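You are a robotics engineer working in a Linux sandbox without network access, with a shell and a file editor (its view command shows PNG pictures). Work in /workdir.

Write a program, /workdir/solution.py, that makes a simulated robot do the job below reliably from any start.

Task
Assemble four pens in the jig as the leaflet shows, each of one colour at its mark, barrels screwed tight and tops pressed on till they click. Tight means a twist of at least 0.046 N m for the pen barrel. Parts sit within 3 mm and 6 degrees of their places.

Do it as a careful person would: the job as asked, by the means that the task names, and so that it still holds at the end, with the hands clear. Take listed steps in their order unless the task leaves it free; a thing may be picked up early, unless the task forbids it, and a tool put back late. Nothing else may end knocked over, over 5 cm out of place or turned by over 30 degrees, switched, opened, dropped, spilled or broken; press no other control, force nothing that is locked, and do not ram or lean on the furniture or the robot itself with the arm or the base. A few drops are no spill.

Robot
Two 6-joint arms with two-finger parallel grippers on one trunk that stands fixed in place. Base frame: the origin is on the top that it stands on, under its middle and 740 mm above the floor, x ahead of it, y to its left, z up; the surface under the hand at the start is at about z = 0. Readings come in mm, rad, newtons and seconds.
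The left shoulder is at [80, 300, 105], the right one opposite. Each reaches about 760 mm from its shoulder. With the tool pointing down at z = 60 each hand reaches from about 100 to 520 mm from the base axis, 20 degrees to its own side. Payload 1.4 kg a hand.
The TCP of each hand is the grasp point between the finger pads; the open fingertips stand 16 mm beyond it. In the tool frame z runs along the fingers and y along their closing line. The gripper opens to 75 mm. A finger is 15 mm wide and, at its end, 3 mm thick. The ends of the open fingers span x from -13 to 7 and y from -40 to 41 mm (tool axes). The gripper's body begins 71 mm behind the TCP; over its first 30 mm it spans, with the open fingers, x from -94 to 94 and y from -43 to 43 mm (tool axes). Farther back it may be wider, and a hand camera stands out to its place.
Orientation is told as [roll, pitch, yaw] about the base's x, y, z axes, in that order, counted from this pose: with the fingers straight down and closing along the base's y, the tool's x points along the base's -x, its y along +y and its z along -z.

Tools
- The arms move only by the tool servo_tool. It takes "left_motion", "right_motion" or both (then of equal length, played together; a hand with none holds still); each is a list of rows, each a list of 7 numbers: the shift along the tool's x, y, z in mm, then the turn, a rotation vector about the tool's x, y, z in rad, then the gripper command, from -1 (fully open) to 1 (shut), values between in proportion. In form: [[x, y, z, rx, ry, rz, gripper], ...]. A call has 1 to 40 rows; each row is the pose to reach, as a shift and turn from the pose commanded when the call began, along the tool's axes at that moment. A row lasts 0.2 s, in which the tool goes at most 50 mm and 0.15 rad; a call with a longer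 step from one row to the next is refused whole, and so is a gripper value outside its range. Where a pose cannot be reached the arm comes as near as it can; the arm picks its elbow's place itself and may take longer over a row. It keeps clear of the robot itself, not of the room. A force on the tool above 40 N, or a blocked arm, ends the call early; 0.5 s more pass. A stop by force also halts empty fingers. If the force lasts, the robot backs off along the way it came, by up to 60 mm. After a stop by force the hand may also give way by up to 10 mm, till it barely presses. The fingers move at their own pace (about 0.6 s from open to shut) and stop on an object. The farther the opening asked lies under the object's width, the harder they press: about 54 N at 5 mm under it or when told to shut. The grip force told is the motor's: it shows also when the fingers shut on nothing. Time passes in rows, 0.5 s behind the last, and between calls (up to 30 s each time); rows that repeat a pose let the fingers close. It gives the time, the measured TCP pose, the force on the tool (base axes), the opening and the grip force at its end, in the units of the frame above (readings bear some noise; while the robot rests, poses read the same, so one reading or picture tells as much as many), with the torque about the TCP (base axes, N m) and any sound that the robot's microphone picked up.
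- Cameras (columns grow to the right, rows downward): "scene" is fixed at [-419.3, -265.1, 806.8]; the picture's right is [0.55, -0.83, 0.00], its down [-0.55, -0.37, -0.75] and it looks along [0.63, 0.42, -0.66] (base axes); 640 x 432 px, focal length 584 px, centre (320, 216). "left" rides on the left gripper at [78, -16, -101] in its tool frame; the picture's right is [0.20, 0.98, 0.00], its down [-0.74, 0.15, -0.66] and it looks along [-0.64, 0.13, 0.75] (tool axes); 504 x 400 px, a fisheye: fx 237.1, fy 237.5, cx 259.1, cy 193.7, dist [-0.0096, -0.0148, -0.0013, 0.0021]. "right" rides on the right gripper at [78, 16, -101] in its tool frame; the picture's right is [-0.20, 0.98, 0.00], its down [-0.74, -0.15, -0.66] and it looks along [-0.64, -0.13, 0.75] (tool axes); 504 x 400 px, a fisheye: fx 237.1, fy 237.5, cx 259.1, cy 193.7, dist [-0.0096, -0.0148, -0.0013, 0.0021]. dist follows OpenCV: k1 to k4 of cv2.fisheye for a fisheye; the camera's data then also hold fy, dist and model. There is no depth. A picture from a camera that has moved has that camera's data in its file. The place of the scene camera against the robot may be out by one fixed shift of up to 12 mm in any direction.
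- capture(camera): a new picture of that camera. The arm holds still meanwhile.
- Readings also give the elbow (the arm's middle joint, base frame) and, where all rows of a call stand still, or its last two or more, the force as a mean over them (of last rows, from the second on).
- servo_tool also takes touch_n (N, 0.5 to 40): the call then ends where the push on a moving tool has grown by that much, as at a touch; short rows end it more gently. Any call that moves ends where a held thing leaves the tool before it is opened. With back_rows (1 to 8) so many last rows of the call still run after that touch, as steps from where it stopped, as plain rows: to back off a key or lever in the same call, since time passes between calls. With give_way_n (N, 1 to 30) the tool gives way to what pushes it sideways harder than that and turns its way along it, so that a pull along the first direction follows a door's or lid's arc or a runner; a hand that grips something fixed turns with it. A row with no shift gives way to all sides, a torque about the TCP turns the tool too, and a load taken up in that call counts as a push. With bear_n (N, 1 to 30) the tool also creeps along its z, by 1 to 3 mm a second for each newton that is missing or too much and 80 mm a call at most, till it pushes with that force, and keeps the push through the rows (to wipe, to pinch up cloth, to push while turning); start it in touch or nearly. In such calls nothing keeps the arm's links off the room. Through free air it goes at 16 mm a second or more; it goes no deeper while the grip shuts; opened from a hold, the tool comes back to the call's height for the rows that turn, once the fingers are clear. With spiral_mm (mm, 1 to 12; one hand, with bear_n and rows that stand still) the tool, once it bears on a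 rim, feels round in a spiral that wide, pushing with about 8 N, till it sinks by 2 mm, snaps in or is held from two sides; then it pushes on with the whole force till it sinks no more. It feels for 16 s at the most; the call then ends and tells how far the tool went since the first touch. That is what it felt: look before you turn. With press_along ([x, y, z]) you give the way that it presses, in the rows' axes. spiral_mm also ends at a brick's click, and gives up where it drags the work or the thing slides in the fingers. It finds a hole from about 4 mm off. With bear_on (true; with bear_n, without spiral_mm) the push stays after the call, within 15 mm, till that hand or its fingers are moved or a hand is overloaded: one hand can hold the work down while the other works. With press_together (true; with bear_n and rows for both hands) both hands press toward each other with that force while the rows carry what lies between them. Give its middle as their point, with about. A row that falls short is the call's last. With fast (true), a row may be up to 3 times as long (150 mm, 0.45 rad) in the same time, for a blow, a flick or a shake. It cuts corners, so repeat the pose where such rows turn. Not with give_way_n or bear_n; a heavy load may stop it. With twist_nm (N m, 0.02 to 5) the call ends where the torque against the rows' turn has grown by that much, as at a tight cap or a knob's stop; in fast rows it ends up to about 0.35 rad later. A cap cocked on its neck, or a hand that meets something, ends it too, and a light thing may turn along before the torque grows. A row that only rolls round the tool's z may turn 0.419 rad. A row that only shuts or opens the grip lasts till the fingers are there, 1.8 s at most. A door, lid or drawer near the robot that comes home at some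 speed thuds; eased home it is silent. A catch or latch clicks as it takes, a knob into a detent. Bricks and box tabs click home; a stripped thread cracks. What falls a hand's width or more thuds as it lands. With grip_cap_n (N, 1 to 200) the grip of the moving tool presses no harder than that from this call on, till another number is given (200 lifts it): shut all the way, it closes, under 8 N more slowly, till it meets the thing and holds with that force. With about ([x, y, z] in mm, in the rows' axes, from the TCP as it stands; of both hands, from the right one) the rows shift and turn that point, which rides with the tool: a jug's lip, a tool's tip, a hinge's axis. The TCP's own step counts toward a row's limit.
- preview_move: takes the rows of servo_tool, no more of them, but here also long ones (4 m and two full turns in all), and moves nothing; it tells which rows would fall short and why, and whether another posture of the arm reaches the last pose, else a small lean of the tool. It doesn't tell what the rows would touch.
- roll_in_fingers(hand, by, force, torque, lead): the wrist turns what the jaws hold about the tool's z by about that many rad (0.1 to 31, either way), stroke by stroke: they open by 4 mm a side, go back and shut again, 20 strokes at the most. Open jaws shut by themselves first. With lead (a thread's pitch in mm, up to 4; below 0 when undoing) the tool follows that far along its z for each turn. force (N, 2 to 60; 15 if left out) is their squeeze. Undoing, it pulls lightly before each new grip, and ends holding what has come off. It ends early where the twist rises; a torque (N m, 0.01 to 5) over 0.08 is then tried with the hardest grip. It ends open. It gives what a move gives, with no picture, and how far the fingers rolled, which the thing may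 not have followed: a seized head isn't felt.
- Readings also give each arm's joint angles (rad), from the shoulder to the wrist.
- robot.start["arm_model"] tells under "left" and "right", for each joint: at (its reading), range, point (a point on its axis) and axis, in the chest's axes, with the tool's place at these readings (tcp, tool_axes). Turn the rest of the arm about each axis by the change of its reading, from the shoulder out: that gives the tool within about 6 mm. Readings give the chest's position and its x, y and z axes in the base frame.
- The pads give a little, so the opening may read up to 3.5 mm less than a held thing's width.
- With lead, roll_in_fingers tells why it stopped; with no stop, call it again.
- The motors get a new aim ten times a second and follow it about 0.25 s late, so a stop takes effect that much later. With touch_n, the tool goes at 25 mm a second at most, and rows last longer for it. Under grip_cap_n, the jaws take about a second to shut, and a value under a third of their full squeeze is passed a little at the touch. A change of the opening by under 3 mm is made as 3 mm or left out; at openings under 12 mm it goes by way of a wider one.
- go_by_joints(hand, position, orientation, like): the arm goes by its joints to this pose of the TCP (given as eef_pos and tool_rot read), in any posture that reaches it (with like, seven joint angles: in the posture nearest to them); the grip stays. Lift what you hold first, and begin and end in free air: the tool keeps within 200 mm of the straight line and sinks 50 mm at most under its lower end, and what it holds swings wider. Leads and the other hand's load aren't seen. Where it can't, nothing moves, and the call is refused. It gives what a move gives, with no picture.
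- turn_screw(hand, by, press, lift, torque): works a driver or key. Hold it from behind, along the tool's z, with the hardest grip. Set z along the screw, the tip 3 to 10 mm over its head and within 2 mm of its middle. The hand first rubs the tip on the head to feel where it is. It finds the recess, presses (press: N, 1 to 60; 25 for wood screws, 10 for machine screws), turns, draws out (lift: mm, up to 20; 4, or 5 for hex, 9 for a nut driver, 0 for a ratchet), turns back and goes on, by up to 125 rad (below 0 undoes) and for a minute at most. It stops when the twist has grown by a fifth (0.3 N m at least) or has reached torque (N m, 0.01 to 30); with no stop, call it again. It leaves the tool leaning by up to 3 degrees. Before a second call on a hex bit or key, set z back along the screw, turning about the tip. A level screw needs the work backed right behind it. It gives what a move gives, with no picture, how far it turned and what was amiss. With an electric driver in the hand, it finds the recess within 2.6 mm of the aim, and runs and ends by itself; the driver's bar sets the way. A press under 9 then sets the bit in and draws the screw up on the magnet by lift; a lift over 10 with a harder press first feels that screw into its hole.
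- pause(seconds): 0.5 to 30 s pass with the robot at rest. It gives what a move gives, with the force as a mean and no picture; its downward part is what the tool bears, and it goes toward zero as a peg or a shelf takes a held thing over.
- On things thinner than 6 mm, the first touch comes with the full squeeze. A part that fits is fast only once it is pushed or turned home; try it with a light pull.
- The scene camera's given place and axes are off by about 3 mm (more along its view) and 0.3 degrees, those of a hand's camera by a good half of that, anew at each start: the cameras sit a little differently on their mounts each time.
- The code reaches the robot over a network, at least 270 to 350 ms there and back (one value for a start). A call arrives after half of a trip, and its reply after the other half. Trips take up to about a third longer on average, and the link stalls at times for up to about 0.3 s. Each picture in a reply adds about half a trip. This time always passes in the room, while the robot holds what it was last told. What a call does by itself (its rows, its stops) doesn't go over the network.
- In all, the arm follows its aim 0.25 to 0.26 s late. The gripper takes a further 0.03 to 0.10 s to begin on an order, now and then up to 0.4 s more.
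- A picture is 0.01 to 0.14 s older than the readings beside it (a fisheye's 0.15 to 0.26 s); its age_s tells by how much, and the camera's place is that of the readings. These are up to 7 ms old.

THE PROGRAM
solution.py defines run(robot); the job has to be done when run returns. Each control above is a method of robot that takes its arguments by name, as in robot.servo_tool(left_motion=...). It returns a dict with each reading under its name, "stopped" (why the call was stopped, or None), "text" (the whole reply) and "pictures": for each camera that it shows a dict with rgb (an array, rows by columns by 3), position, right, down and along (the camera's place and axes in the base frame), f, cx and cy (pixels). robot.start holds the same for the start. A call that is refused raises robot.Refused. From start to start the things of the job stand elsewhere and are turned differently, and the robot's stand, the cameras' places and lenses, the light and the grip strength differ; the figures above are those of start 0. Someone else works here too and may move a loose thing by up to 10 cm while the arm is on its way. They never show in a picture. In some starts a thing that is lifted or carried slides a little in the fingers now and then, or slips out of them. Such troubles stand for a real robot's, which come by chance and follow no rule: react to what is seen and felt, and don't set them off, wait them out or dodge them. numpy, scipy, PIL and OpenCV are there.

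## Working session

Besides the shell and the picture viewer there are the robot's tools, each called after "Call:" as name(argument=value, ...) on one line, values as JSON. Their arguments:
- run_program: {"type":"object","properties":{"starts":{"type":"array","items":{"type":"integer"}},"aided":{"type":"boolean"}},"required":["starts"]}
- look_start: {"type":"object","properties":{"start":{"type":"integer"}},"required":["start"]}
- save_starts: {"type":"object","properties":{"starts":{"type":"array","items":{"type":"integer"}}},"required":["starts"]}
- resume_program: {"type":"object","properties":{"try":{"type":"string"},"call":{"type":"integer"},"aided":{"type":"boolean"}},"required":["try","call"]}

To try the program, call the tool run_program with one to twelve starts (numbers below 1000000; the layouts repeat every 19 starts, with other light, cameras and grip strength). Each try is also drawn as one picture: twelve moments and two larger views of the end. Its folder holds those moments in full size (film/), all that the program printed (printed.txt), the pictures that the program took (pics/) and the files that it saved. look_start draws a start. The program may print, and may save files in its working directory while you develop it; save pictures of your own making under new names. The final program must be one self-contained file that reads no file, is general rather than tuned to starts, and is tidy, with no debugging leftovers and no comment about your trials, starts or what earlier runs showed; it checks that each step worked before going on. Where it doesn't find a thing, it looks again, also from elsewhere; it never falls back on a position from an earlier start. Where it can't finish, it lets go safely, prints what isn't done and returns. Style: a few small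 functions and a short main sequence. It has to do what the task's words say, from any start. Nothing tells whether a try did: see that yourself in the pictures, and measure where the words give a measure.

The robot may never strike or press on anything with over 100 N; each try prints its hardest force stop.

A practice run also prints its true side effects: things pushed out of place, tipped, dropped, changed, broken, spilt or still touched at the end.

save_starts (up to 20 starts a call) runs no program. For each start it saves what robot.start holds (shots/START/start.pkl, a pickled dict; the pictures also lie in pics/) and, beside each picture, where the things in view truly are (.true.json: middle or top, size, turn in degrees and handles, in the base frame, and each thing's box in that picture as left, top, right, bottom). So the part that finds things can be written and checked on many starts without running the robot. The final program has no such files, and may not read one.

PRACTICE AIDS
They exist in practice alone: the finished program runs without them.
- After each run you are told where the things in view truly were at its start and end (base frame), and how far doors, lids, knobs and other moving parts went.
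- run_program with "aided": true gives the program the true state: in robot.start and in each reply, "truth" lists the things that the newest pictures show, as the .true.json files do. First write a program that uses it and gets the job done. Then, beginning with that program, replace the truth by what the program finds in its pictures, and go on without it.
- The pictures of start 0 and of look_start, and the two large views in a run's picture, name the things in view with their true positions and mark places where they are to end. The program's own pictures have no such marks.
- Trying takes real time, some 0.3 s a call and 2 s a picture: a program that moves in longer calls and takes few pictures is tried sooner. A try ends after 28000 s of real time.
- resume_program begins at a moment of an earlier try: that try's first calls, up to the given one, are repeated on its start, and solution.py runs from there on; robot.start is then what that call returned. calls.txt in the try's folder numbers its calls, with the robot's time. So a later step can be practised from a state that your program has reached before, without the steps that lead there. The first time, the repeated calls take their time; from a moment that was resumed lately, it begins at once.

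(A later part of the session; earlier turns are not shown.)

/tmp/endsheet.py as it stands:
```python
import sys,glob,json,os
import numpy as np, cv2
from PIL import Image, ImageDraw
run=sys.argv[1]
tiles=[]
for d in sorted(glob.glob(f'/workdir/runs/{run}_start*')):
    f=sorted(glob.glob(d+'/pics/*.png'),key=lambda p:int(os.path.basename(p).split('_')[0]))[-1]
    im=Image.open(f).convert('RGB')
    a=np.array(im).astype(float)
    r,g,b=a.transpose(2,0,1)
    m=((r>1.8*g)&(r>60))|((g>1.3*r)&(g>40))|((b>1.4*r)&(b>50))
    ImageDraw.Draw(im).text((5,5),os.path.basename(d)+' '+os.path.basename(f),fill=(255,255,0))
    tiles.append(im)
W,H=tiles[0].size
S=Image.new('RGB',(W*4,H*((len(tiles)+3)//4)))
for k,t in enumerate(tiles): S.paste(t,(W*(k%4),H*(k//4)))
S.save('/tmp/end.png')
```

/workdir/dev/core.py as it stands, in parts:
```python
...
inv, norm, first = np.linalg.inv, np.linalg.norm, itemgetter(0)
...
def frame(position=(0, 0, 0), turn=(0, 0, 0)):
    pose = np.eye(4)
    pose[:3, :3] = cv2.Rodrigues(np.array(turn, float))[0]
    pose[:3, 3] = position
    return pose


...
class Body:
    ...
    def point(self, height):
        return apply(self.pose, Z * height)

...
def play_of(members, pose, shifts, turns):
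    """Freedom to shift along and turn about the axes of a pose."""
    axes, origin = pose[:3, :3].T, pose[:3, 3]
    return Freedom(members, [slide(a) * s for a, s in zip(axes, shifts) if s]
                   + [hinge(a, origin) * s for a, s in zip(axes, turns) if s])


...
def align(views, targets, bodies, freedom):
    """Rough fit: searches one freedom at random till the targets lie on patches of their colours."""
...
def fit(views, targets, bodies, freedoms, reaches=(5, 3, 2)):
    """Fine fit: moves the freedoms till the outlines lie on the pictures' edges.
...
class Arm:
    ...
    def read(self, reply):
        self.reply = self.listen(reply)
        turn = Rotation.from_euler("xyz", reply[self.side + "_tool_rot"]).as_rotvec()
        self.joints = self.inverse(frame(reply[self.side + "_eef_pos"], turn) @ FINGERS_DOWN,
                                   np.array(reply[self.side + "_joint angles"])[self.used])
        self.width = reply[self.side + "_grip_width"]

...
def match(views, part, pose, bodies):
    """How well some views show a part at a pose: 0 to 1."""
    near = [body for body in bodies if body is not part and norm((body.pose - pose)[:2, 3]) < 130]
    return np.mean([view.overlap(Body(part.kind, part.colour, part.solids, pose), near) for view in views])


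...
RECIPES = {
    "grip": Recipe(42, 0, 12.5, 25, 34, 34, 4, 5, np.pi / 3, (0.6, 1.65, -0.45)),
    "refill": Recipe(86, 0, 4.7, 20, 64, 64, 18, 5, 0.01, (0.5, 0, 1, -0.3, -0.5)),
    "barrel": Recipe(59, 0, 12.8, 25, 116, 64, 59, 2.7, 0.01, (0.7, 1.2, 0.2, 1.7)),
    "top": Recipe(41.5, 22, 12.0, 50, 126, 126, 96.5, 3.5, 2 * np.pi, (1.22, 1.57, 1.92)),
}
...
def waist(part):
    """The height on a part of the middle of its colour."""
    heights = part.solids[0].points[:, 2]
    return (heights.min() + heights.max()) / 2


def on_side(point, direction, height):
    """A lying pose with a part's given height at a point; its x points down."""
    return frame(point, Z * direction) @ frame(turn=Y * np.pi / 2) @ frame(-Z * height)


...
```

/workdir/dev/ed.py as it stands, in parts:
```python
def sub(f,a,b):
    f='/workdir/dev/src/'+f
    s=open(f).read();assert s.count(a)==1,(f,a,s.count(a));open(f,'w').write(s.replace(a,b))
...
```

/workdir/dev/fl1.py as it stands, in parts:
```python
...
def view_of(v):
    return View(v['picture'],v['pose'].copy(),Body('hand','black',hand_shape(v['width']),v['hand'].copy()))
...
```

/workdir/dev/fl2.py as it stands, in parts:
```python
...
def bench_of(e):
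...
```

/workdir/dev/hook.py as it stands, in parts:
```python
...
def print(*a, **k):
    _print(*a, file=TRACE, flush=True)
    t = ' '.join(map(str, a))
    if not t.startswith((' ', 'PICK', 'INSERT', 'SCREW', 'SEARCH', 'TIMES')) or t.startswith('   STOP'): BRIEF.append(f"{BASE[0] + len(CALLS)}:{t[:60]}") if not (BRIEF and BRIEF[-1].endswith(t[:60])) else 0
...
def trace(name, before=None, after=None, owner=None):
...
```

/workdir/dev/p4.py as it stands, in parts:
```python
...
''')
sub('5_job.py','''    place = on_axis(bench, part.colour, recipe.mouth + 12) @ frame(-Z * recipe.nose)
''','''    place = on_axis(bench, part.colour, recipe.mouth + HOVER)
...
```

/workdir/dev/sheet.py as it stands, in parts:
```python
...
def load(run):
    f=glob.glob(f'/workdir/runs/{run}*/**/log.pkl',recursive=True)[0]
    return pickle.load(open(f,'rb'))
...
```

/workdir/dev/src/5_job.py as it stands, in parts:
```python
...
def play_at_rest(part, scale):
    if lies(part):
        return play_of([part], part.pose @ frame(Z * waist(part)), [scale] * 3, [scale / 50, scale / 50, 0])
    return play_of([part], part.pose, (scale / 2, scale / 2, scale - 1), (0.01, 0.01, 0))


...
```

```bash
cd /workdir/dev; cat > fl20.py <<'EOF'
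from fl14 import *
def finds2(runs):
  for run in runs:
    for d in sorted(glob.glob(f'/workdir/runs/{run}_*')):
        L=pickle.load(open(d+'/log.pkl','rb'))['log']; looks=[]; lines=open(d+'/trace.txt').read().split('\n'); seen=0
        for n,l in enumerate(lines):
            if m:=re.match(r'  look (\d+)',l): looks.append(int(m[1]))
            if l.startswith('  spot 3'):
                nums=[float(x) for x in re.findall(r'-?\d+\.?\d*',l)]
                if nums[1]<0.55 or nums[6]<60: continue
                E=[L[k] for k in looks[-3:]]; _,colour,kind=E[-1]['tag'].split()
                if kind!='refill' and abs(nums[6]-90)<3: continue
                seen+=1
                if seen>3: break
                b=bench_of(E[-1]); part=b.part(kind,colour); part.missing=True
                pose=on_side(np.array(nums[2:5]),np.radians(nums[5]),{'grip':30,'refill':49,'barrel':35}[kind])
                T=[t for e in E for t in (e['views'][0]['truth'] or []) if kind in t['name'] and t['tilt']>45]
                T=sorted(T,key=lambda t:norm(np.array(t['centre'])-nums[2:5]))
                yield d.split('/')[-1]+f' {looks[-1]}',b,part,[view_of(e['views'][0]) for e in E],pose,T,nums
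for s,b,part,views,pose,T,nums in finds2(('037','039')):
    out=''
    for div in (50,200,1000):
        stray=Body(part.kind,part.colour,part.solids,pose.copy())
        for _ in range(2):
            f=play_of([stray], stray.pose @ frame(Z * waist(part)), [3]*3, [3/50, 3/div, 0])
            align(views,[stray],[stray,*b.bodies],f); fit(views,[stray],[stray,*b.bodies],[f])
        sc=np.mean(sorted(match([v], part, stray.pose, b.bodies) for v in views)[-2:])
        out+=' | %.2f tilt %.0f z %.1f'%(sc,np.degrees(np.arccos(stray.pose[2,2])),stray.point(RECIPES[part.kind].pinch)[2])
    print(s,part,'was',nums[6],out,'TRUE',T and (T[0]['centre'][2],T[0]['tilt']),flush=True)
EOF
timeout 550 python3 fl20.py
```

```text
037_start11 27 black refill was 90.0  | 0.70 tilt 90 z 33.2 | 0.70 tilt 90 z 33.2 | 0.70 tilt 90 z 33.2 TRUE (33.0, 90)
037_start11 43 black refill was 91.0  | 0.94 tilt 92 z 2.6 | 0.95 tilt 90 z 2.7 | 0.95 tilt 90 z 2.8 TRUE (3.0, 90)
037_start13 30 blue refill was 90.0  | 0.88 tilt 89 z 2.2 | 0.88 tilt 90 z 2.1 | 0.88 tilt 90 z 2.1 TRUE (3.0, 90)
037_start13 37 blue refill was 96.0  | 0.94 tilt 94 z 2.3 | 0.95 tilt 90 z 2.0 | 0.95 tilt 90 z 1.9 TRUE (3.0, 90)
037_start14 31 green refill was 89.0  | 0.96 tilt 89 z 2.8 | 0.97 tilt 90 z 2.7 | 0.97 tilt 90 z 2.7 TRUE (3.0, 90)
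037_start14 39 green refill was 95.0  | 0.94 tilt 95 z 1.6 | 0.95 tilt 91 z 1.5 | 0.95 tilt 90 z 1.6 TRUE (3.0, 90)
037_start16 16 black grip was 95.0  | 0.65 tilt 93 z 5.8 | 0.66 tilt 90 z 6.3 | 0.66 tilt 90 z 6.4 TRUE (6.0, 90)
037_start16 43 black refill was 89.0  | 0.81 tilt 89 z 3.5 | 0.81 tilt 90 z 3.4 | 0.81 tilt 90 z 3.3 TRUE (3.0, 90)
037_start16 63 black barrel was 94.0  | 0.92 tilt 93 z 8.6 | 0.91 tilt 91 z 7.6 | 0.91 tilt 90 z 7.9 TRUE (7.0, 90)
037_start22 30 black refill was 90.0  | 0.68 tilt 90 z 3.3 | 0.67 tilt 90 z 3.3 | 0.67 tilt 90 z 3.3 TRUE (3.0, 90)
037_start22 37 black refill was 95.0  | 0.67 tilt 95 z 2.7 | 0.65 tilt 90 z 2.6 | 0.65 tilt 90 z 2.6 TRUE (3.0, 90)
037_start22 48 black refill was 90.0  | 0.65 tilt 90 z 2.4 | 0.65 tilt 90 z 2.4 | 0.65 tilt 90 z 2.4 TRUE (3.0, 90)
037_start3 45 black refill was 90.0  | 0.78 tilt 90 z 33.3 | 0.78 tilt 90 z 33.3 | 0.78 tilt 90 z 33.3 TRUE (33.0, 90)
037_start3 53 black refill was 89.0  | 0.89 tilt 89 z 2.6 | 0.90 tilt 90 z 2.6 | 0.90 tilt 90 z 2.5 TRUE (3.0, 90)
037_start3 62 black refill was 98.0  | 0.84 tilt 100 z 4.8 | 0.81 tilt 91 z 4.4 | 0.81 tilt 90 z 4.5 TRUE (3.0, 90)
037_start8 14 green grip was 86.0  | 0.90 tilt 85 z 6.4 | 0.91 tilt 89 z 5.6 | 0.91 tilt 90 z 5.4 TRUE (6.0, 90)
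037_start8 35 green refill was 93.0  | 0.95 tilt 94 z 3.4 | 0.95 tilt 91 z 3.8 | 0.95 tilt 90 z 3.9 TRUE (6.0, 94)
037_start9 28 black refill was 91.0  | 0.75 tilt 92 z 3.5 | 0.75 tilt 90 z 3.7 | 0.75 tilt 90 z 3.7 TRUE (3.0, 90)
037_start9 34 black refill was 91.0  | 0.58 tilt 92 z 3.1 | 0.58 tilt 90 z 3.2 | 0.58 tilt 90 z 3.2 TRUE (3.0, 90)
037_start9 47 black refill was 91.0  | 0.73 tilt 92 z 2.4 | 0.73 tilt 90 z 2.6 | 0.73 tilt 90 z 2.6 TRUE (3.0, 90)
039_start11 9 black grip was 94.0  | 0.93 tilt 95 z 7.7 | 0.94 tilt 91 z 7.9 | 0.93 tilt 90 z 7.9 TRUE (6.0, 90)
039_start11 34 black refill was 91.0  | 0.60 tilt 91 z 33.0 | 0.60 tilt 90 z 33.1 | 0.61 tilt 90 z 33.2 TRUE (33.0, 90)
039_start11 50 black refill was 91.0  | 0.92 tilt 92 z 2.6 | 0.92 tilt 90 z 2.9 | 0.93 tilt 90 z 2.9 TRUE (3.0, 90)
039_start12 6 blue grip was 87.0  | 0.94 tilt 87 z 7.2 | 0.95 tilt 90 z 5.9 | 0.95 tilt 90 z 5.8 TRUE (6.0, 90)
039_start12 26 blue refill was 90.0  | 0.93 tilt 90 z 2.7 | 0.93 tilt 90 z 2.7 | 0.93 tilt 90 z 2.7 TRUE (3.0, 90)
039_start13 20 red refill was 89.0  | 0.91 tilt 89 z 3.5 | 0.91 tilt 90 z 3.4 | 0.90 tilt 90 z 3.3 TRUE (3.0, 90)
039_start13 28 red refill was 94.0  | 0.88 tilt 94 z 2.1 | 0.88 tilt 90 z 1.8 | 0.88 tilt 90 z 1.7 TRUE (3.0, 90)
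039_start13 33 red refill was 97.0  | 0.88 tilt 97 z 3.2 | 0.87 tilt 91 z 2.7 | 0.87 tilt 90 z 2.7 TRUE (3.0, 90)
039_start22 41 green refill was 89.0  | 0.62 tilt 89 z 7.1 | 0.69 tilt 90 z 7.0 | 0.68 tilt 90 z 6.9 TRUE (7.0, 90)
039_start3 7 red grip was 93.0  | 0.95 tilt 92 z 6.3 | 0.94 tilt 90 z 6.4 | 0.94 tilt 90 z 6.4 TRUE (6.0, 90)
039_start3 27 red refill was 88.0  | 0.90 tilt 88 z 6.1 | 0.90 tilt 90 z 5.7 | 0.90 tilt 90 z 5.6 TRUE (3.0, 90)
039_start3 35 red refill was 95.0  | 0.84 tilt 94 z 2.9 | 0.84 tilt 91 z 3.4 | 0.84 tilt 90 z 3.5 TRUE (3.0, 90)
039_start6 29 red refill was 91.0  | 0.84 tilt 91 z 6.3 | 0.84 tilt 90 z 6.4 | 0.85 tilt 90 z 6.4 TRUE (7.0, 90)
039_start6 37 red refill was 98.0  | 0.84 tilt 99 z 3.6 | 0.84 tilt 91 z 3.0 | 0.85 tilt 90 z 2.9 TRUE (3.0, 90)
039_start6 45 red refill was 99.0  | 0.86 tilt 97 z 3.4 | 0.85 tilt 91 z 3.1 | 0.85 tilt 90 z 3.2 TRUE (3.0, 90)
039_start8 31 green refill was 94.0  | 0.93 tilt 95 z 3.5 | 0.92 tilt 92 z 3.9 | 0.92 tilt 90 z 4.2 TRUE (7.0, 95)
039_start8 59 green barrel was 93.0  | 0.96 tilt 92 z 6.8 | 0.96 tilt 91 z 6.8 | 0.96 tilt 90 z 6.8 TRUE (7.0, 90)
039_start9 6 red grip was 82.0  | 0.93 tilt 82 z 11.8 | 0.93 tilt 88 z 9.3 | 0.93 tilt 90 z 8.8 TRUE (9.0, 79)
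039_start9 20 red refill was 91.0  | 0.84 tilt 91 z 33.5 | 0.84 tilt 90 z 33.6 | 0.84 tilt 90 z 33.6 TRUE (33.0, 90)
```

```bash
cd /workdir/dev; python3 - <<'EOF'
from ed import *
sub('5_job.py','[scale / 50, scale / 50, 0]','[scale / 50, scale / 200, 0]')
EOF
python3 build.py; cp -r src src_040; cp /workdir/solution.py solution_040.py; wc -l /workdir/solution.py; python3 - <<'EOF'
import ast,re
s=open('/workdir/solution.py').read(); t=ast.parse(s)
names=[n.name for n in ast.walk(t) if isinstance(n,(ast.FunctionDef,ast.ClassDef))]+[x.id for n in t.body if isinstance(n,ast.Assign) for tg in n.targets for x in ast.walk(tg) if isinstance(x,ast.Name)]+[a.asname or a.name for n in t.body if isinstance(n,(ast.Import,ast.ImportFrom)) for a in n.names]
print('unused',[n for n in set(names) if len(re.findall(r'\b'+n+r'\b',s))<2])
print([w for w in ('open(','truth','pickle','self.said','imwrite') if w in s])
EOF
```

```text
1523 /workdir/solution.py
unused ['run', '__str__']
[]
```

Call:
run_program(starts=[600,601,602,603,604,605,606,607,608,609,610,611])

```text
start 600: the program ran to its end; ended at 2387 s after 777 calls; force stops 0; side effects: none; picture: runs/040_start600/film.png
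truly, at the start (base frame, mm): pen grip middle [305.0, 205.0, 33.0], turned -90.0 degrees; ink refill middle [254.0, 264.0, 52.0], turned -90.0 degrees; pen grip middle [205.0, 205.0, 33.0], turned -80.0 degrees; ink refill middle [354.0, 264.0, 52.0], turned -90.0 degrees; pen grip middle [355.0, 205.0, 33.0], turned -70.0 degrees; ink refill middle [204.0, 264.0, 52.0], turned -90.0 degrees; pen grip middle [255.0, 205.0, 33.0], turned -60.0 degrees; ink refill middle [304.0, 264.0, 52.0], turned -90.0 degrees; pen barrel middle [355.0, -160.0, 38.0], turned -90.0 degrees; pen top middle [205.0, -232.0, 42.0], turned -90.0 degrees; pen barrel middle [255.0, -160.0, 38.0], turned -90.0 degrees; pen top middle [305.0, -232.0, 42.0], turned -90.0 degrees; pen barrel middle [305.0, -160.0, 38.0], turned -90.0 degrees; pen top middle [255.0, -232.0, 42.0], turned -90.0 degrees; pen barrel middle [205.0, -160.0, 38.0], turned -90.0 degrees; pen top middle [355.0, -232.0, 42.0], turned -90.0 degrees
truly, at the end (base frame, mm): pen grip middle [230.0, 104.0, 34.0], turned -90.0 degrees; pen grip middle [230.0, 48.0, 34.0], turned -30.0 degrees; pen grip middle [230.0, -8.0, 34.0], turned -90.0 degrees; pen grip middle [230.0, -64.0, 34.0], turned -89.0 degrees; pen barrel middle [230.0, 104.0, 91.0], turned -53.0 degrees; pen top middle [230.0, 102.0, 124.0], turned -90.0 degrees; pen barrel middle [230.0, 48.0, 91.0], turned -56.0 degrees; pen top middle [230.0, 46.0, 124.0], turned -91.0 degrees; pen barrel middle [230.0, -8.0, 91.0], turned -72.0 degrees; pen top middle [230.0, -10.0, 124.0], turned -91.0 degrees; pen barrel middle [230.0, -64.0, 91.0], turned -76.0 degrees; pen top middle [230.0, -66.0, 124.0], turned -91.0 degrees; large thumb nut middle [220.0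, 430.0, 16.0], turned 90.0 degrees; large thumb nut middle [280.0, 430.0, 16.0], turned 90.0 degrees; leaflet middle [525.0, 79.0, 133.0], turned -90.0 degrees; clamp bar middle [410.0, 650.0, 22.0], turned -90.0 degrees
All four pens are assembled.

start 601: the program ran to its end; ended at 2649 s after 864 calls; force stops 0; side effects: none; picture: runs/040_start601/film.png
truly, at the start (base frame, mm): pen grip middle [355.0, 205.0, 33.0], turned -90.0 degrees; ink refill middle [304.0, 264.0, 52.0], turned -90.0 degrees; pen grip middle [255.0, 205.0, 33.0], turned -80.0 degrees; ink refill middle [404.0, 264.0, 52.0], turned -90.0 degrees; pen grip middle [405.0, 205.0, 33.0], turned -70.0 degrees; ink refill middle [254.0, 264.0, 52.0], turned -90.0 degrees; pen grip middle [305.0, 205.0, 33.0], turned -60.0 degrees; ink refill middle [354.0, 264.0, 52.0], turned -90.0 degrees; pen barrel middle [405.0, -160.0, 38.0], turned -90.0 degrees; pen top middle [255.0, -232.0, 42.0], turned -90.0 degrees; pen barrel middle [305.0, -160.0, 38.0], turned -90.0 degrees; pen top middle [355.0, -232.0, 42.0], turned -90.0 degrees; pen barrel middle [355.0, -160.0, 38.0], turned -90.0 degrees; pen top middle [305.0, -232.0, 42.0], turned -90.0 degrees; pen barrel middle [255.0, -160.0, 38.0], turned -90.0 degrees; pen top middle [405.0, -232.0, 42.0], turned -90.0 degrees
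truly, at the end (base frame, mm): pen grip middle [280.0, 104.0, 34.0], turned -89.0 degrees; pen grip middle [280.0, 48.0, 34.0], turned -90.0 degrees; pen grip middle [280.0, -8.0, 34.0], turned -150.0 degrees; pen grip middle [280.0, -64.0, 34.0], turned -90.0 degrees; pen barrel middle [280.0, 104.0, 91.0], turned -59.0 degrees; pen top middle [280.0, 102.0, 124.0], turned -91.0 degrees; pen barrel middle [280.0, 48.0, 91.0], turned -63.0 degrees; pen top middle [280.0, 46.0, 124.0], turned -91.0 degrees; pen barrel middle [280.0, -9.0, 91.0], turned -86.0 degrees; pen top middle [281.0, -11.0, 124.0], turned -90.0 degrees; pen barrel middle [280.0, -64.0, 91.0], turned -95.0 degrees; pen top middle [280.0, -66.0, 124.0], turned -90.0 degrees; large thumb nut middle [270.0, 430.0, 16.0], turned 90.0 degrees; large thumb nut middle [330.0, 430.0, 16.0], turned 90.0 degrees; leaflet middle [568.0, -50.0, 133.0], turned -96.0 degrees
All four pens are assembled.

start 602: the program ran to its end; ended at 2258 s after 759 calls; force stops 0; side effects: none; picture: runs/040_start602/film.png
truly, at the start (base frame, mm): pen grip middle [305.0, 255.0, 33.0], turned -90.0 degrees; ink refill middle [254.0, 314.0, 52.0], turned -90.0 degrees; pen grip middle [205.0, 255.0, 33.0], turned -80.0 degrees; ink refill middle [354.0, 314.0, 52.0], turned -90.0 degrees; pen grip middle [355.0, 255.0, 33.0], turned -70.0 degrees; ink refill middle [204.0, 314.0, 52.0], turned -90.0 degrees; pen grip middle [255.0, 255.0, 33.0], turned -60.0 degrees; ink refill middle [304.0, 314.0, 52.0], turned -90.0 degrees; pen barrel middle [355.0, -110.0, 38.0], turned -90.0 degrees; pen barrel middle [255.0, -110.0, 38.0], turned -90.0 degrees; pen top middle [305.0, -182.0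, 42.0], turned -90.0 degrees; pen barrel middle [305.0, -110.0, 38.0], turned -90.0 degrees; pen top middle [255.0, -182.0, 42.0], turned -90.0 degrees; pen barrel middle [205.0, -110.0, 38.0], turned -90.0 degrees; pen top middle [355.0, -182.0, 42.0], turned -90.0 degrees; leaflet middle [525.0, 137.0, 133.0], turned -93.0 degrees
truly, at the end (base frame, mm): pen grip middle [230.0, 154.0, 34.0], turned -91.0 degrees; pen grip middle [230.0, 98.0, 34.0], turned -90.0 degrees; pen grip middle [230.0, 42.0, 34.0], turned -90.0 degrees; pen grip middle [230.0, -14.0, 34.0], turned -91.0 degrees; pen barrel middle [230.0, 154.0, 91.0], turned -92.0 degrees; pen top middle [230.0, 152.0, 124.0], turned -89.0 degrees; pen barrel middle [230.0, 98.0, 91.0], turned -99.0 degrees; pen top middle [230.0, 96.0, 124.0], turned -91.0 degrees; pen barrel middle [230.0, 42.0, 91.0], turned -66.0 degrees; pen top middle [230.0, 40.0, 124.0], turned -91.0 degrees; pen barrel middle [230.0, -14.0, 91.0], turned -62.0 degrees; pen top middle [230.0, -16.0, 124.0], turned -90.0 degrees; large thumb nut middle [220.0, 480.0, 16.0], turned 90.0 degrees; large thumb nut middle [280.0, 480.0, 16.0], turned 90.0 degrees; leaflet middle [525.0, 137.0, 133.0], turned -93.0 degrees
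All four pens are assembled.

start 603: the program ran to its end; ended at 2517 s after 817 calls; force stops 0; side effects: none; picture: runs/040_start603/film.png
truly, at the start (base frame, mm): pen grip middle [305.0, 205.0, 33.0], turned -90.0 degrees; ink refill middle [254.0, 264.0, 52.0], turned -90.0 degrees; pen grip middle [205.0, 205.0, 33.0], turned -80.0 degrees; ink refill middle [354.0, 264.0, 52.0], turned -90.0 degrees; pen grip middle [355.0, 205.0, 33.0], turned -70.0 degrees; ink refill middle [204.0, 264.0, 52.0], turned -90.0 degrees; pen grip middle [255.0, 205.0, 33.0], turned -60.0 degrees; ink refill middle [304.0, 264.0, 52.0], turned -90.0 degrees; pen barrel middle [355.0, -160.0, 38.0], turned -90.0 degrees; pen top middle [205.0, -232.0, 42.0], turned -90.0 degrees; pen barrel middle [255.0, -160.0, 38.0], turned -90.0 degrees; pen top middle [305.0, -232.0, 42.0], turned -90.0 degrees; pen barrel middle [305.0, -160.0, 38.0], turned -90.0 degrees; pen top middle [255.0, -232.0, 42.0], turned -90.0 degrees; pen barrel middle [205.0, -160.0, 38.0], turned -90.0 degrees; pen top middle [355.0, -232.0, 42.0], turned -90.0 degrees
truly, at the end (base frame, mm): pen grip middle [230.0, 104.0, 34.0], turned -89.0 degrees; pen grip middle [230.0, 48.0, 34.0], turned -30.0 degrees; pen grip middle [230.0, -8.0, 34.0], turned -90.0 degrees; pen grip middle [230.0, -64.0, 34.0], turned -89.0 degrees; pen barrel middle [230.0, 104.0, 91.0], turned -53.0 degrees; pen top middle [230.0, 102.0, 124.0], turned -91.0 degrees; pen barrel middle [230.0, 48.0, 91.0], turned -67.0 degrees; pen top middle [230.0, 46.0, 124.0], turned -91.0 degrees; pen barrel middle [230.0, -8.0, 91.0], turned -72.0 degrees; pen top middle [230.0, -10.0, 124.0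], turned -91.0 degrees; pen barrel middle [230.0, -64.0, 91.0], turned -81.0 degrees; pen top middle [230.0, -66.0, 124.0], turned -91.0 degrees; large thumb nut middle [220.0, 430.0, 16.0], turned 90.0 degrees; large thumb nut middle [280.0, 430.0, 16.0], turned 90.0 degrees; leaflet middle [529.0, -8.0, 133.0], turned -92.0 degrees; clamp bar middle [410.0, 650.0, 22.0], turned -90.0 degrees
All four pens are assembled.

start 604: the program ran to its end; ended at 2556 s after 806 calls; force stops 0; side effects: none; picture: runs/040_start604/film.png
truly, at the start (base frame, mm): pen grip middle [355.0, 155.0, 33.0], turned -90.0 degrees; ink refill middle [304.0, 214.0, 52.0], turned -90.0 degrees; pen grip middle [255.0, 155.0, 33.0], turned -80.0 degrees; ink refill middle [404.0, 214.0, 52.0], turned -90.0 degrees; pen grip middle [405.0, 155.0, 33.0], turned -70.0 degrees; ink refill middle [254.0, 214.0, 52.0], turned -90.0 degrees; pen grip middle [305.0, 155.0, 33.0], turned -60.0 degrees; ink refill middle [354.0, 214.0, 52.0], turned -90.0 degrees; pen barrel middle [405.0, -210.0, 38.0], turned -90.0 degrees; pen top middle [255.0, -282.0, 42.0], turned -90.0 degrees; pen barrel middle [305.0, -210.0, 38.0], turned -90.0 degrees; pen top middle [355.0, -282.0, 42.0], turned -90.0 degrees; pen barrel middle [355.0, -210.0, 38.0], turned -90.0 degrees; pen top middle [305.0, -282.0, 42.0], turned -90.0 degrees; pen barrel middle [255.0, -210.0, 38.0], turned -90.0 degrees; pen top middle [405.0, -282.0, 42.0], turned -90.0 degrees
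truly, at the end (base frame, mm): pen grip middle [280.0, 54.0, 34.0], turned -90.0 degrees; pen grip middle [280.0, -2.0, 34.0], turned -90.0 degrees; pen grip middle [280.0, -58.0, 34.0], turned -90.0 degrees; pen grip middle [280.0, -114.0, 34.0], turned -88.0 degrees; pen barrel middle [280.0, 54.0, 91.0], turned -73.0 degrees; pen top middle [280.0, 52.0, 124.0], turned -91.0 degrees; pen barrel middle [280.0, -2.0, 91.0], turned -77.0 degrees; pen top middle [280.0, -4.0, 124.0], turned -90.0 degrees; pen barrel middle [280.0, -58.0, 91.0], turned -77.0 degrees; pen top middle [280.0, -60.0, 124.0], turned -91.0 degrees; pen barrel middle [280.0, -114.0, 91.0], turned -88.0 degrees; pen top middle [280.0, -116.0, 124.0], turned -91.0 degrees; large thumb nut middle [330.0, 380.0, 16.0], turned 90.0 degrees; leaflet middle [601.0, 71.0, 133.0], turned -90.0 degrees; clamp bar middle [460.0, 600.0, 22.0], turned -90.0 degrees
All four pens are assembled.

start 605: the program ran to its end; ended at 2600 s after 865 calls; force stops 0; side effects: none; picture: runs/040_start605/film.png
truly, at the start (base frame, mm): pen grip middle [355.0, 155.0, 33.0], turned -90.0 degrees; ink refill middle [304.0, 214.0, 52.0], turned -90.0 degrees; pen grip middle [255.0, 155.0, 33.0], turned -80.0 degrees; ink refill middle [404.0, 214.0, 52.0], turned -90.0 degrees; pen grip middle [405.0, 155.0, 33.0], turned -70.0 degrees; ink refill middle [254.0, 214.0, 52.0], turned -90.0 degrees; pen grip middle [305.0, 155.0, 33.0], turned -60.0 degrees; ink refill middle [354.0, 214.0, 52.0], turned -90.0 degrees; pen barrel middle [405.0, -210.0, 38.0], turned -90.0 degrees; pen top middle [255.0, -282.0, 42.0], turned -90.0 degrees; pen barrel middle [305.0, -210.0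, 38.0], turned -90.0 degrees; pen top middle [355.0, -282.0, 42.0], turned -90.0 degrees; pen barrel middle [355.0, -210.0, 38.0], turned -90.0 degrees; pen top middle [305.0, -282.0, 42.0], turned -90.0 degrees; pen barrel middle [255.0, -210.0, 38.0], turned -90.0 degrees; pen top middle [405.0, -282.0, 42.0], turned -90.0 degrees
truly, at the end (base frame, mm): pen grip middle [280.0, 54.0, 34.0], turned -150.0 degrees; pen grip middle [280.0, -2.0, 34.0], turned -90.0 degrees; pen grip middle [280.0, -58.0, 34.0], turned -90.0 degrees; pen grip middle [280.0, -114.0, 34.0], turned -90.0 degrees; pen barrel middle [280.0, 54.0, 91.0], turned -61.0 degrees; pen top middle [280.0, 52.0, 124.0], turned -90.0 degrees; pen barrel middle [280.0, -2.0, 91.0], turned -76.0 degrees; pen top middle [281.0, -4.0, 124.0], turned -90.0 degrees; pen barrel middle [280.0, -58.0, 91.0], turned -89.0 degrees; pen top middle [281.0, -60.0, 124.0], turned -91.0 degrees; pen barrel middle [280.0, -114.0, 91.0], turned -101.0 degrees; pen top middle [280.0, -116.0, 124.0], turned -90.0 degrees; large thumb nut middle [270.0, 380.0, 16.0], turned 90.0 degrees; large thumb nut middle [330.0, 380.0, 16.0], turned 90.0 degrees; leaflet middle [564.0, -144.0, 133.0], turned -92.0 degrees; clamp bar middle [460.0, 600.0, 22.0], turned -90.0 degrees
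green refill: it does not sit right
green refill: it is not where it was seen
green refill: found again
All four pens are assembled.

start 606: the program ran to its end; ended at 2414 s after 772 calls; force stops 0; side effects: none; picture: runs/040_start606/film.png
truly, at the start (base frame, mm): pen grip middle [355.0, 155.0, 33.0], turned -90.0 degrees; ink refill middle [304.0, 214.0, 52.0], turned -90.0 degrees; pen grip middle [255.0, 155.0, 33.0], turned -80.0 degrees; ink refill middle [404.0, 214.0, 52.0], turned -90.0 degrees; pen grip middle [405.0, 155.0, 33.0], turned -70.0 degrees; ink refill middle [254.0, 214.0, 52.0], turned -90.0 degrees; pen grip middle [305.0, 155.0, 33.0], turned -60.0 degrees; ink refill middle [354.0, 214.0, 52.0], turned -90.0 degrees; pen barrel middle [405.0, -210.0, 38.0], turned -90.0 degrees; pen top middle [255.0, -282.0, 42.0], turned -90.0 degrees; pen barrel middle [305.0, -210.0, 38.0], turned -90.0 degrees; pen top middle [355.0, -282.0, 42.0], turned -90.0 degrees; pen barrel middle [355.0, -210.0, 38.0], turned -90.0 degrees; pen top middle [305.0, -282.0, 42.0], turned -90.0 degrees; pen barrel middle [255.0, -210.0, 38.0], turned -90.0 degrees; pen top middle [405.0, -282.0, 42.0], turned -90.0 degrees
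truly, at the end (base frame, mm): pen grip middle [280.0, 54.0, 34.0], turned -90.0 degrees; pen grip middle [280.0, -2.0, 34.0], turned -91.0 degrees; pen grip middle [280.0, -58.0, 34.0], turned -91.0 degrees; pen grip middle [280.0, -114.0, 34.0], turned -87.0 degrees; pen barrel middle [280.0, 54.0, 91.0], turned -71.0 degrees; pen top middle [280.0, 52.0, 124.0], turned -90.0 degrees; pen barrel middle [280.0, -2.0, 91.0], turned -77.0 degrees; pen top middle [280.0, -4.0, 124.0], turned -90.0 degrees; pen barrel middle [280.0, -59.0, 91.0], turned -83.0 degrees; pen top middle [280.0, -62.0, 124.0], turned -91.0 degrees; pen barrel middle [280.0, -114.0, 91.0], turned -88.0 degrees; pen top middle [280.0, -116.0, 124.0], turned -90.0 degrees; large thumb nut middle [330.0, 380.0, 16.0], turned 90.0 degrees; leaflet middle [597.0, 65.0, 133.0], turned -86.0 degrees; clamp bar middle [460.0, 600.0, 22.0], turned -90.0 degrees
All four pens are assembled.

start 607: the program ran to its end; ended at 2118 s after 714 calls; force stops 0; side effects: none; picture: runs/040_start607/film.png
truly, at the start (base frame, mm): pen grip middle [305.0, 205.0, 33.0], turned -90.0 degrees; ink refill middle [254.0, 264.0, 52.0], turned -90.0 degrees; pen grip middle [205.0, 205.0, 33.0], turned -80.0 degrees; ink refill middle [354.0, 264.0, 52.0], turned -90.0 degrees; pen grip middle [355.0, 205.0, 33.0], turned -70.0 degrees; ink refill middle [204.0, 264.0, 52.0], turned -90.0 degrees; pen grip middle [255.0, 205.0, 33.0], turned -60.0 degrees; ink refill middle [304.0, 264.0, 52.0], turned -90.0 degrees; pen barrel middle [355.0, -160.0, 38.0], turned -90.0 degrees; pen top middle [205.0, -232.0, 42.0], turned -90.0 degrees; pen barrel middle [255.0, -160.0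, 38.0], turned -90.0 degrees; pen top middle [305.0, -232.0, 42.0], turned -90.0 degrees; pen barrel middle [305.0, -160.0, 38.0], turned -90.0 degrees; pen top middle [255.0, -232.0, 42.0], turned -90.0 degrees; pen barrel middle [205.0, -160.0, 38.0], turned -90.0 degrees; pen top middle [355.0, -232.0, 42.0], turned -90.0 degrees
truly, at the end (base frame, mm): pen grip middle [230.0, 104.0, 34.0], turned -90.0 degrees; pen grip middle [230.0, 48.0, 34.0], turned -30.0 degrees; pen grip middle [230.0, -8.0, 34.0], turned -90.0 degrees; pen grip middle [230.0, -64.0, 34.0], turned -87.0 degrees; pen barrel middle [230.0, 104.0, 91.0], turned -64.0 degrees; pen top middle [230.0, 102.0, 124.0], turned -90.0 degrees; pen barrel middle [230.0, 48.0, 91.0], turned -66.0 degrees; pen top middle [230.0, 46.0, 124.0], turned -90.0 degrees; pen barrel middle [230.0, -8.0, 91.0], turned -62.0 degrees; pen top middle [230.0, -10.0, 124.0], turned -90.0 degrees; pen barrel middle [230.0, -64.0, 91.0], turned -72.0 degrees; pen top middle [230.0, -66.0, 124.0], turned -90.0 degrees; large thumb nut middle [280.0, 430.0, 16.0], turned 90.0 degrees; large thumb nut middle [220.0, 430.0, 16.0], turned 90.0 degrees; leaflet middle [562.0, -34.0, 133.0], turned -90.0 degrees; clamp bar middle [410.0, 650.0, 22.0], turned -90.0 degrees
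All four pens are assembled.

start 608: the program ran to its end; ended at 2376 s after 779 calls; force stops 0; side effects: none; picture: runs/040_start608/film.png
truly, at the start (base frame, mm): pen grip middle [305.0, 205.0, 33.0], turned -90.0 degrees; ink refill middle [254.0, 264.0, 52.0], turned -90.0 degrees; pen grip middle [205.0, 205.0, 33.0], turned -80.0 degrees; ink refill middle [354.0, 264.0, 52.0], turned -90.0 degrees; pen grip middle [355.0, 205.0, 33.0], turned -70.0 degrees; ink refill middle [204.0, 264.0, 52.0], turned -90.0 degrees; pen grip middle [255.0, 205.0, 33.0], turned -60.0 degrees; ink refill middle [304.0, 264.0, 52.0], turned -90.0 degrees; pen barrel middle [355.0, -160.0, 38.0], turned -90.0 degrees; pen top middle [205.0, -232.0, 42.0], turned -90.0 degrees; pen barrel middle [255.0, -160.0, 38.0], turned -90.0 degrees; pen top middle [305.0, -232.0, 42.0], turned -90.0 degrees; pen barrel middle [305.0, -160.0, 38.0], turned -90.0 degrees; pen top middle [255.0, -232.0, 42.0], turned -90.0 degrees; pen barrel middle [205.0, -160.0, 38.0], turned -90.0 degrees; pen top middle [355.0, -232.0, 42.0], turned -90.0 degrees
truly, at the end (base frame, mm): pen grip middle [230.0, 104.0, 34.0], turned -90.0 degrees; pen grip middle [230.0, 48.0, 34.0], turned -30.0 degrees; pen grip middle [230.0, -8.0, 34.0], turned -150.0 degrees; pen grip middle [230.0, -64.0, 34.0], turned -87.0 degrees; pen barrel middle [230.0, 104.0, 91.0], turned -54.0 degrees; pen top middle [230.0, 102.0, 124.0], turned -92.0 degrees; pen barrel middle [230.0, 48.0, 91.0], turned -77.0 degrees; pen top middle [230.0, 46.0, 124.0], turned -91.0 degrees; pen barrel middle [230.0, -9.0, 91.0], turned -72.0 degrees; pen top middle [230.0, -11.0, 124.0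], turned -91.0 degrees; pen barrel middle [230.0, -64.0, 91.0], turned -66.0 degrees; pen top middle [230.0, -67.0, 124.0], turned -90.0 degrees; large thumb nut middle [220.0, 430.0, 16.0], turned 90.0 degrees; large thumb nut middle [280.0, 430.0, 16.0], turned 90.0 degrees; leaflet middle [544.0, -29.0, 133.0], turned -99.0 degrees; clamp bar middle [410.0, 650.0, 22.0], turned -90.0 degrees
All four pens are assembled.

start 609: the program ran to its end; ended at 2358 s after 790 calls; force stops 0; side effects: none; picture: runs/040_start609/film.png
truly, at the start (base frame, mm): pen grip middle [305.0, 205.0, 33.0], turned -90.0 degrees; ink refill middle [254.0, 264.0, 52.0], turned -90.0 degrees; pen grip middle [205.0, 205.0, 33.0], turned -80.0 degrees; ink refill middle [354.0, 264.0, 52.0], turned -90.0 degrees; pen grip middle [355.0, 205.0, 33.0], turned -70.0 degrees; ink refill middle [204.0, 264.0, 52.0], turned -90.0 degrees; pen grip middle [255.0, 205.0, 33.0], turned -60.0 degrees; ink refill middle [304.0, 264.0, 52.0], turned -90.0 degrees; pen barrel middle [355.0, -160.0, 38.0], turned -90.0 degrees; pen top middle [205.0, -232.0, 42.0], turned -90.0 degrees; pen barrel middle [255.0, -160.0, 38.0], turned -90.0 degrees; pen top middle [305.0, -232.0, 42.0], turned -90.0 degrees; pen barrel middle [305.0, -160.0, 38.0], turned -90.0 degrees; pen top middle [255.0, -232.0, 42.0], turned -90.0 degrees; pen barrel middle [205.0, -160.0, 38.0], turned -90.0 degrees; pen top middle [355.0, -232.0, 42.0], turned -90.0 degrees
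truly, at the end (base frame, mm): pen grip middle [230.0, 104.0, 34.0], turned -150.0 degrees; pen grip middle [230.0, 48.0, 34.0], turned -30.0 degrees; pen grip middle [230.0, -8.0, 34.0], turned -151.0 degrees; pen grip middle [230.0, -64.0, 34.0], turned -90.0 degrees; pen barrel middle [230.0, 104.0, 91.0], turned -52.0 degrees; pen top middle [230.0, 102.0, 124.0], turned -91.0 degrees; pen barrel middle [230.0, 48.0, 91.0], turned -56.0 degrees; pen top middle [230.0, 46.0, 124.0], turned -91.0 degrees; pen barrel middle [230.0, -9.0, 91.0], turned -73.0 degrees; pen top middle [230.0, -11.0, 124.0], turned -90.0 degrees; pen barrel middle [230.0, -64.0, 91.0], turned -87.0 degrees; pen top middle [230.0, -66.0, 124.0], turned -91.0 degrees; large thumb nut middle [220.0, 430.0, 16.0], turned 90.0 degrees; large thumb nut middle [280.0, 430.0, 16.0], turned 90.0 degrees; leaflet middle [564.0, 79.0, 133.0], turned -91.0 degrees; clamp bar middle [410.0, 650.0, 22.0], turned -90.0 degrees
All four pens are assembled.

start 610: the program ran to its end; ended at 2633 s after 872 calls; force stops 0; side effects: none; picture: runs/040_start610/film.png
truly, at the start (base frame, mm): pen grip middle [355.0, 155.0, 33.0], turned -90.0 degrees; ink refill middle [304.0, 214.0, 52.0], turned -90.0 degrees; pen grip middle [255.0, 155.0, 33.0], turned -80.0 degrees; ink refill middle [404.0, 214.0, 52.0], turned -90.0 degrees; pen grip middle [405.0, 155.0, 33.0], turned -70.0 degrees; pen grip middle [305.0, 155.0, 33.0], turned -60.0 degrees; ink refill middle [354.0, 214.0, 52.0], turned -90.0 degrees; pen barrel middle [405.0, -210.0, 38.0], turned -90.0 degrees; pen top middle [255.0, -282.0, 42.0], turned -90.0 degrees; pen barrel middle [305.0, -210.0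, 38.0], turned -90.0 degrees; pen top middle [355.0, -282.0, 42.0], turned -90.0 degrees; pen barrel middle [355.0, -210.0, 38.0], turned -90.0 degrees; pen top middle [305.0, -282.0, 42.0], turned -90.0 degrees; pen barrel middle [255.0, -210.0, 38.0], turned -90.0 degrees; pen top middle [405.0, -282.0, 42.0], turned -90.0 degrees; large thumb nut middle [330.0, 380.0, 16.0], turned 90.0 degrees
truly, at the end (base frame, mm): pen grip middle [280.0, 54.0, 34.0], turned -150.0 degrees; pen grip middle [280.0, -2.0, 34.0], turned -90.0 degrees; pen grip middle [280.0, -58.0, 34.0], turned -91.0 degrees; pen grip middle [280.0, -114.0, 34.0], turned -88.0 degrees; pen barrel middle [280.0, 54.0, 91.0], turned -84.0 degrees; pen top middle [280.0, 51.0, 124.0], turned -91.0 degrees; pen barrel middle [280.0, -2.0, 91.0], turned -78.0 degrees; pen top middle [280.0, -4.0, 124.0], turned -91.0 degrees; pen barrel middle [280.0, -58.0, 91.0], turned -94.0 degrees; pen top middle [280.0, -60.0, 124.0], turned -91.0 degrees; pen barrel middle [280.0, -114.0, 91.0], turned -89.0 degrees; pen top middle [280.0, -116.0, 124.0], turned -90.0 degrees; large thumb nut middle [270.0, 380.0, 16.0], turned 90.0 degrees; large thumb nut middle [330.0, 380.0, 16.0], turned 90.0 degrees; leaflet middle [587.0, -91.0, 133.0], turned -100.0 degrees; clamp bar middle [460.0, 600.0, 22.0], turned -90.0 degrees
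red top: its pen leans
All four pens are assembled.

start 611: the program ran to its end; ended at 2480 s after 798 calls; force stops 0; side effects: none; picture: runs/040_start611/film.png
truly, at the start (base frame, mm): pen grip middle [255.0, 205.0, 33.0], turned -90.0 degrees; ink refill middle [204.0, 264.0, 52.0], turned -90.0 degrees; pen grip middle [155.0, 205.0, 33.0], turned -80.0 degrees; ink refill middle [304.0, 264.0, 52.0], turned -90.0 degrees; pen grip middle [305.0, 205.0, 33.0], turned -70.0 degrees; ink refill middle [154.0, 264.0, 52.0], turned -90.0 degrees; pen grip middle [205.0, 205.0, 33.0], turned -60.0 degrees; ink refill middle [254.0, 264.0, 52.0], turned -90.0 degrees; pen barrel middle [305.0, -160.0, 38.0], turned -90.0 degrees; pen top middle [155.0, -232.0, 42.0], turned -90.0 degrees; pen barrel middle [205.0, -160.0, 38.0], turned -90.0 degrees; pen top middle [255.0, -232.0, 42.0], turned -90.0 degrees; pen barrel middle [255.0, -160.0, 38.0], turned -90.0 degrees; pen top middle [205.0, -232.0, 42.0], turned -90.0 degrees; pen barrel middle [155.0, -160.0, 38.0], turned -90.0 degrees; pen top middle [305.0, -232.0, 42.0], turned -90.0 degrees
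truly, at the end (base frame, mm): pen grip middle [180.0, 104.0, 34.0], turned -89.0 degrees; pen grip middle [180.0, 48.0, 34.0], turned -30.0 degrees; pen grip middle [180.0, -8.0, 34.0], turned -90.0 degrees; pen grip middle [180.0, -64.0, 34.0], turned -28.0 degrees; pen barrel middle [180.0, 104.0, 91.0], turned -45.0 degrees; pen top middle [180.0, 102.0, 124.0], turned -89.0 degrees; pen barrel middle [180.0, 48.0, 91.0], turned -60.0 degrees; pen top middle [180.0, 46.0, 124.0], turned -90.0 degrees; pen barrel middle [180.0, -8.0, 91.0], turned -55.0 degrees; pen top middle [180.0, -10.0, 124.0], turned -90.0 degrees; pen barrel middle [180.0, -64.0, 91.0], turned -60.0 degrees; pen top middle [180.0, -66.0, 124.0], turned -90.0 degrees; large thumb nut middle [230.0, 430.0, 16.0], turned 90.0 degrees; large thumb nut middle [170.0, 430.0, 16.0], turned 90.0 degrees; leaflet middle [491.0, -51.0, 133.0], turned -87.0 degrees; clamp bar middle [360.0, 650.0, 22.0], turned -90.0 degrees
All four pens are assembled.
```

```bash
cd /workdir; python3 /tmp/endsheet.py 040; ls runs/040_start605 runs/040_start605/film; ls runs/040_start605/pics | wc -l; head -3 runs/040_start605/calls.txt | cut -c1-200; grep -n -i -E "heard|stopp|left the" runs/040_start605/calls.txt | cut -c1-200 | head -20; cat runs/040_start605/printed.txt
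```

```text
runs/040_start605:
calls.txt
film
film.png
pics
printed.txt
solution.py

runs/040_start605/film:
00_0s.png
01_87s.png
02_142s.png
03_236s.png
04_370s.png
05_600s.png
06_935s.png
07_1150s.png
08_1426s.png
09_1758s.png
10_2162s.png
11_2600s.png
554
1 1.5 s servo_tool
2 6.9 s servo_tool
3 7.2 s capture
green refill: it does not sit right
green refill: it is not where it was seen
green refill: found again
All four pens are assembled.
```

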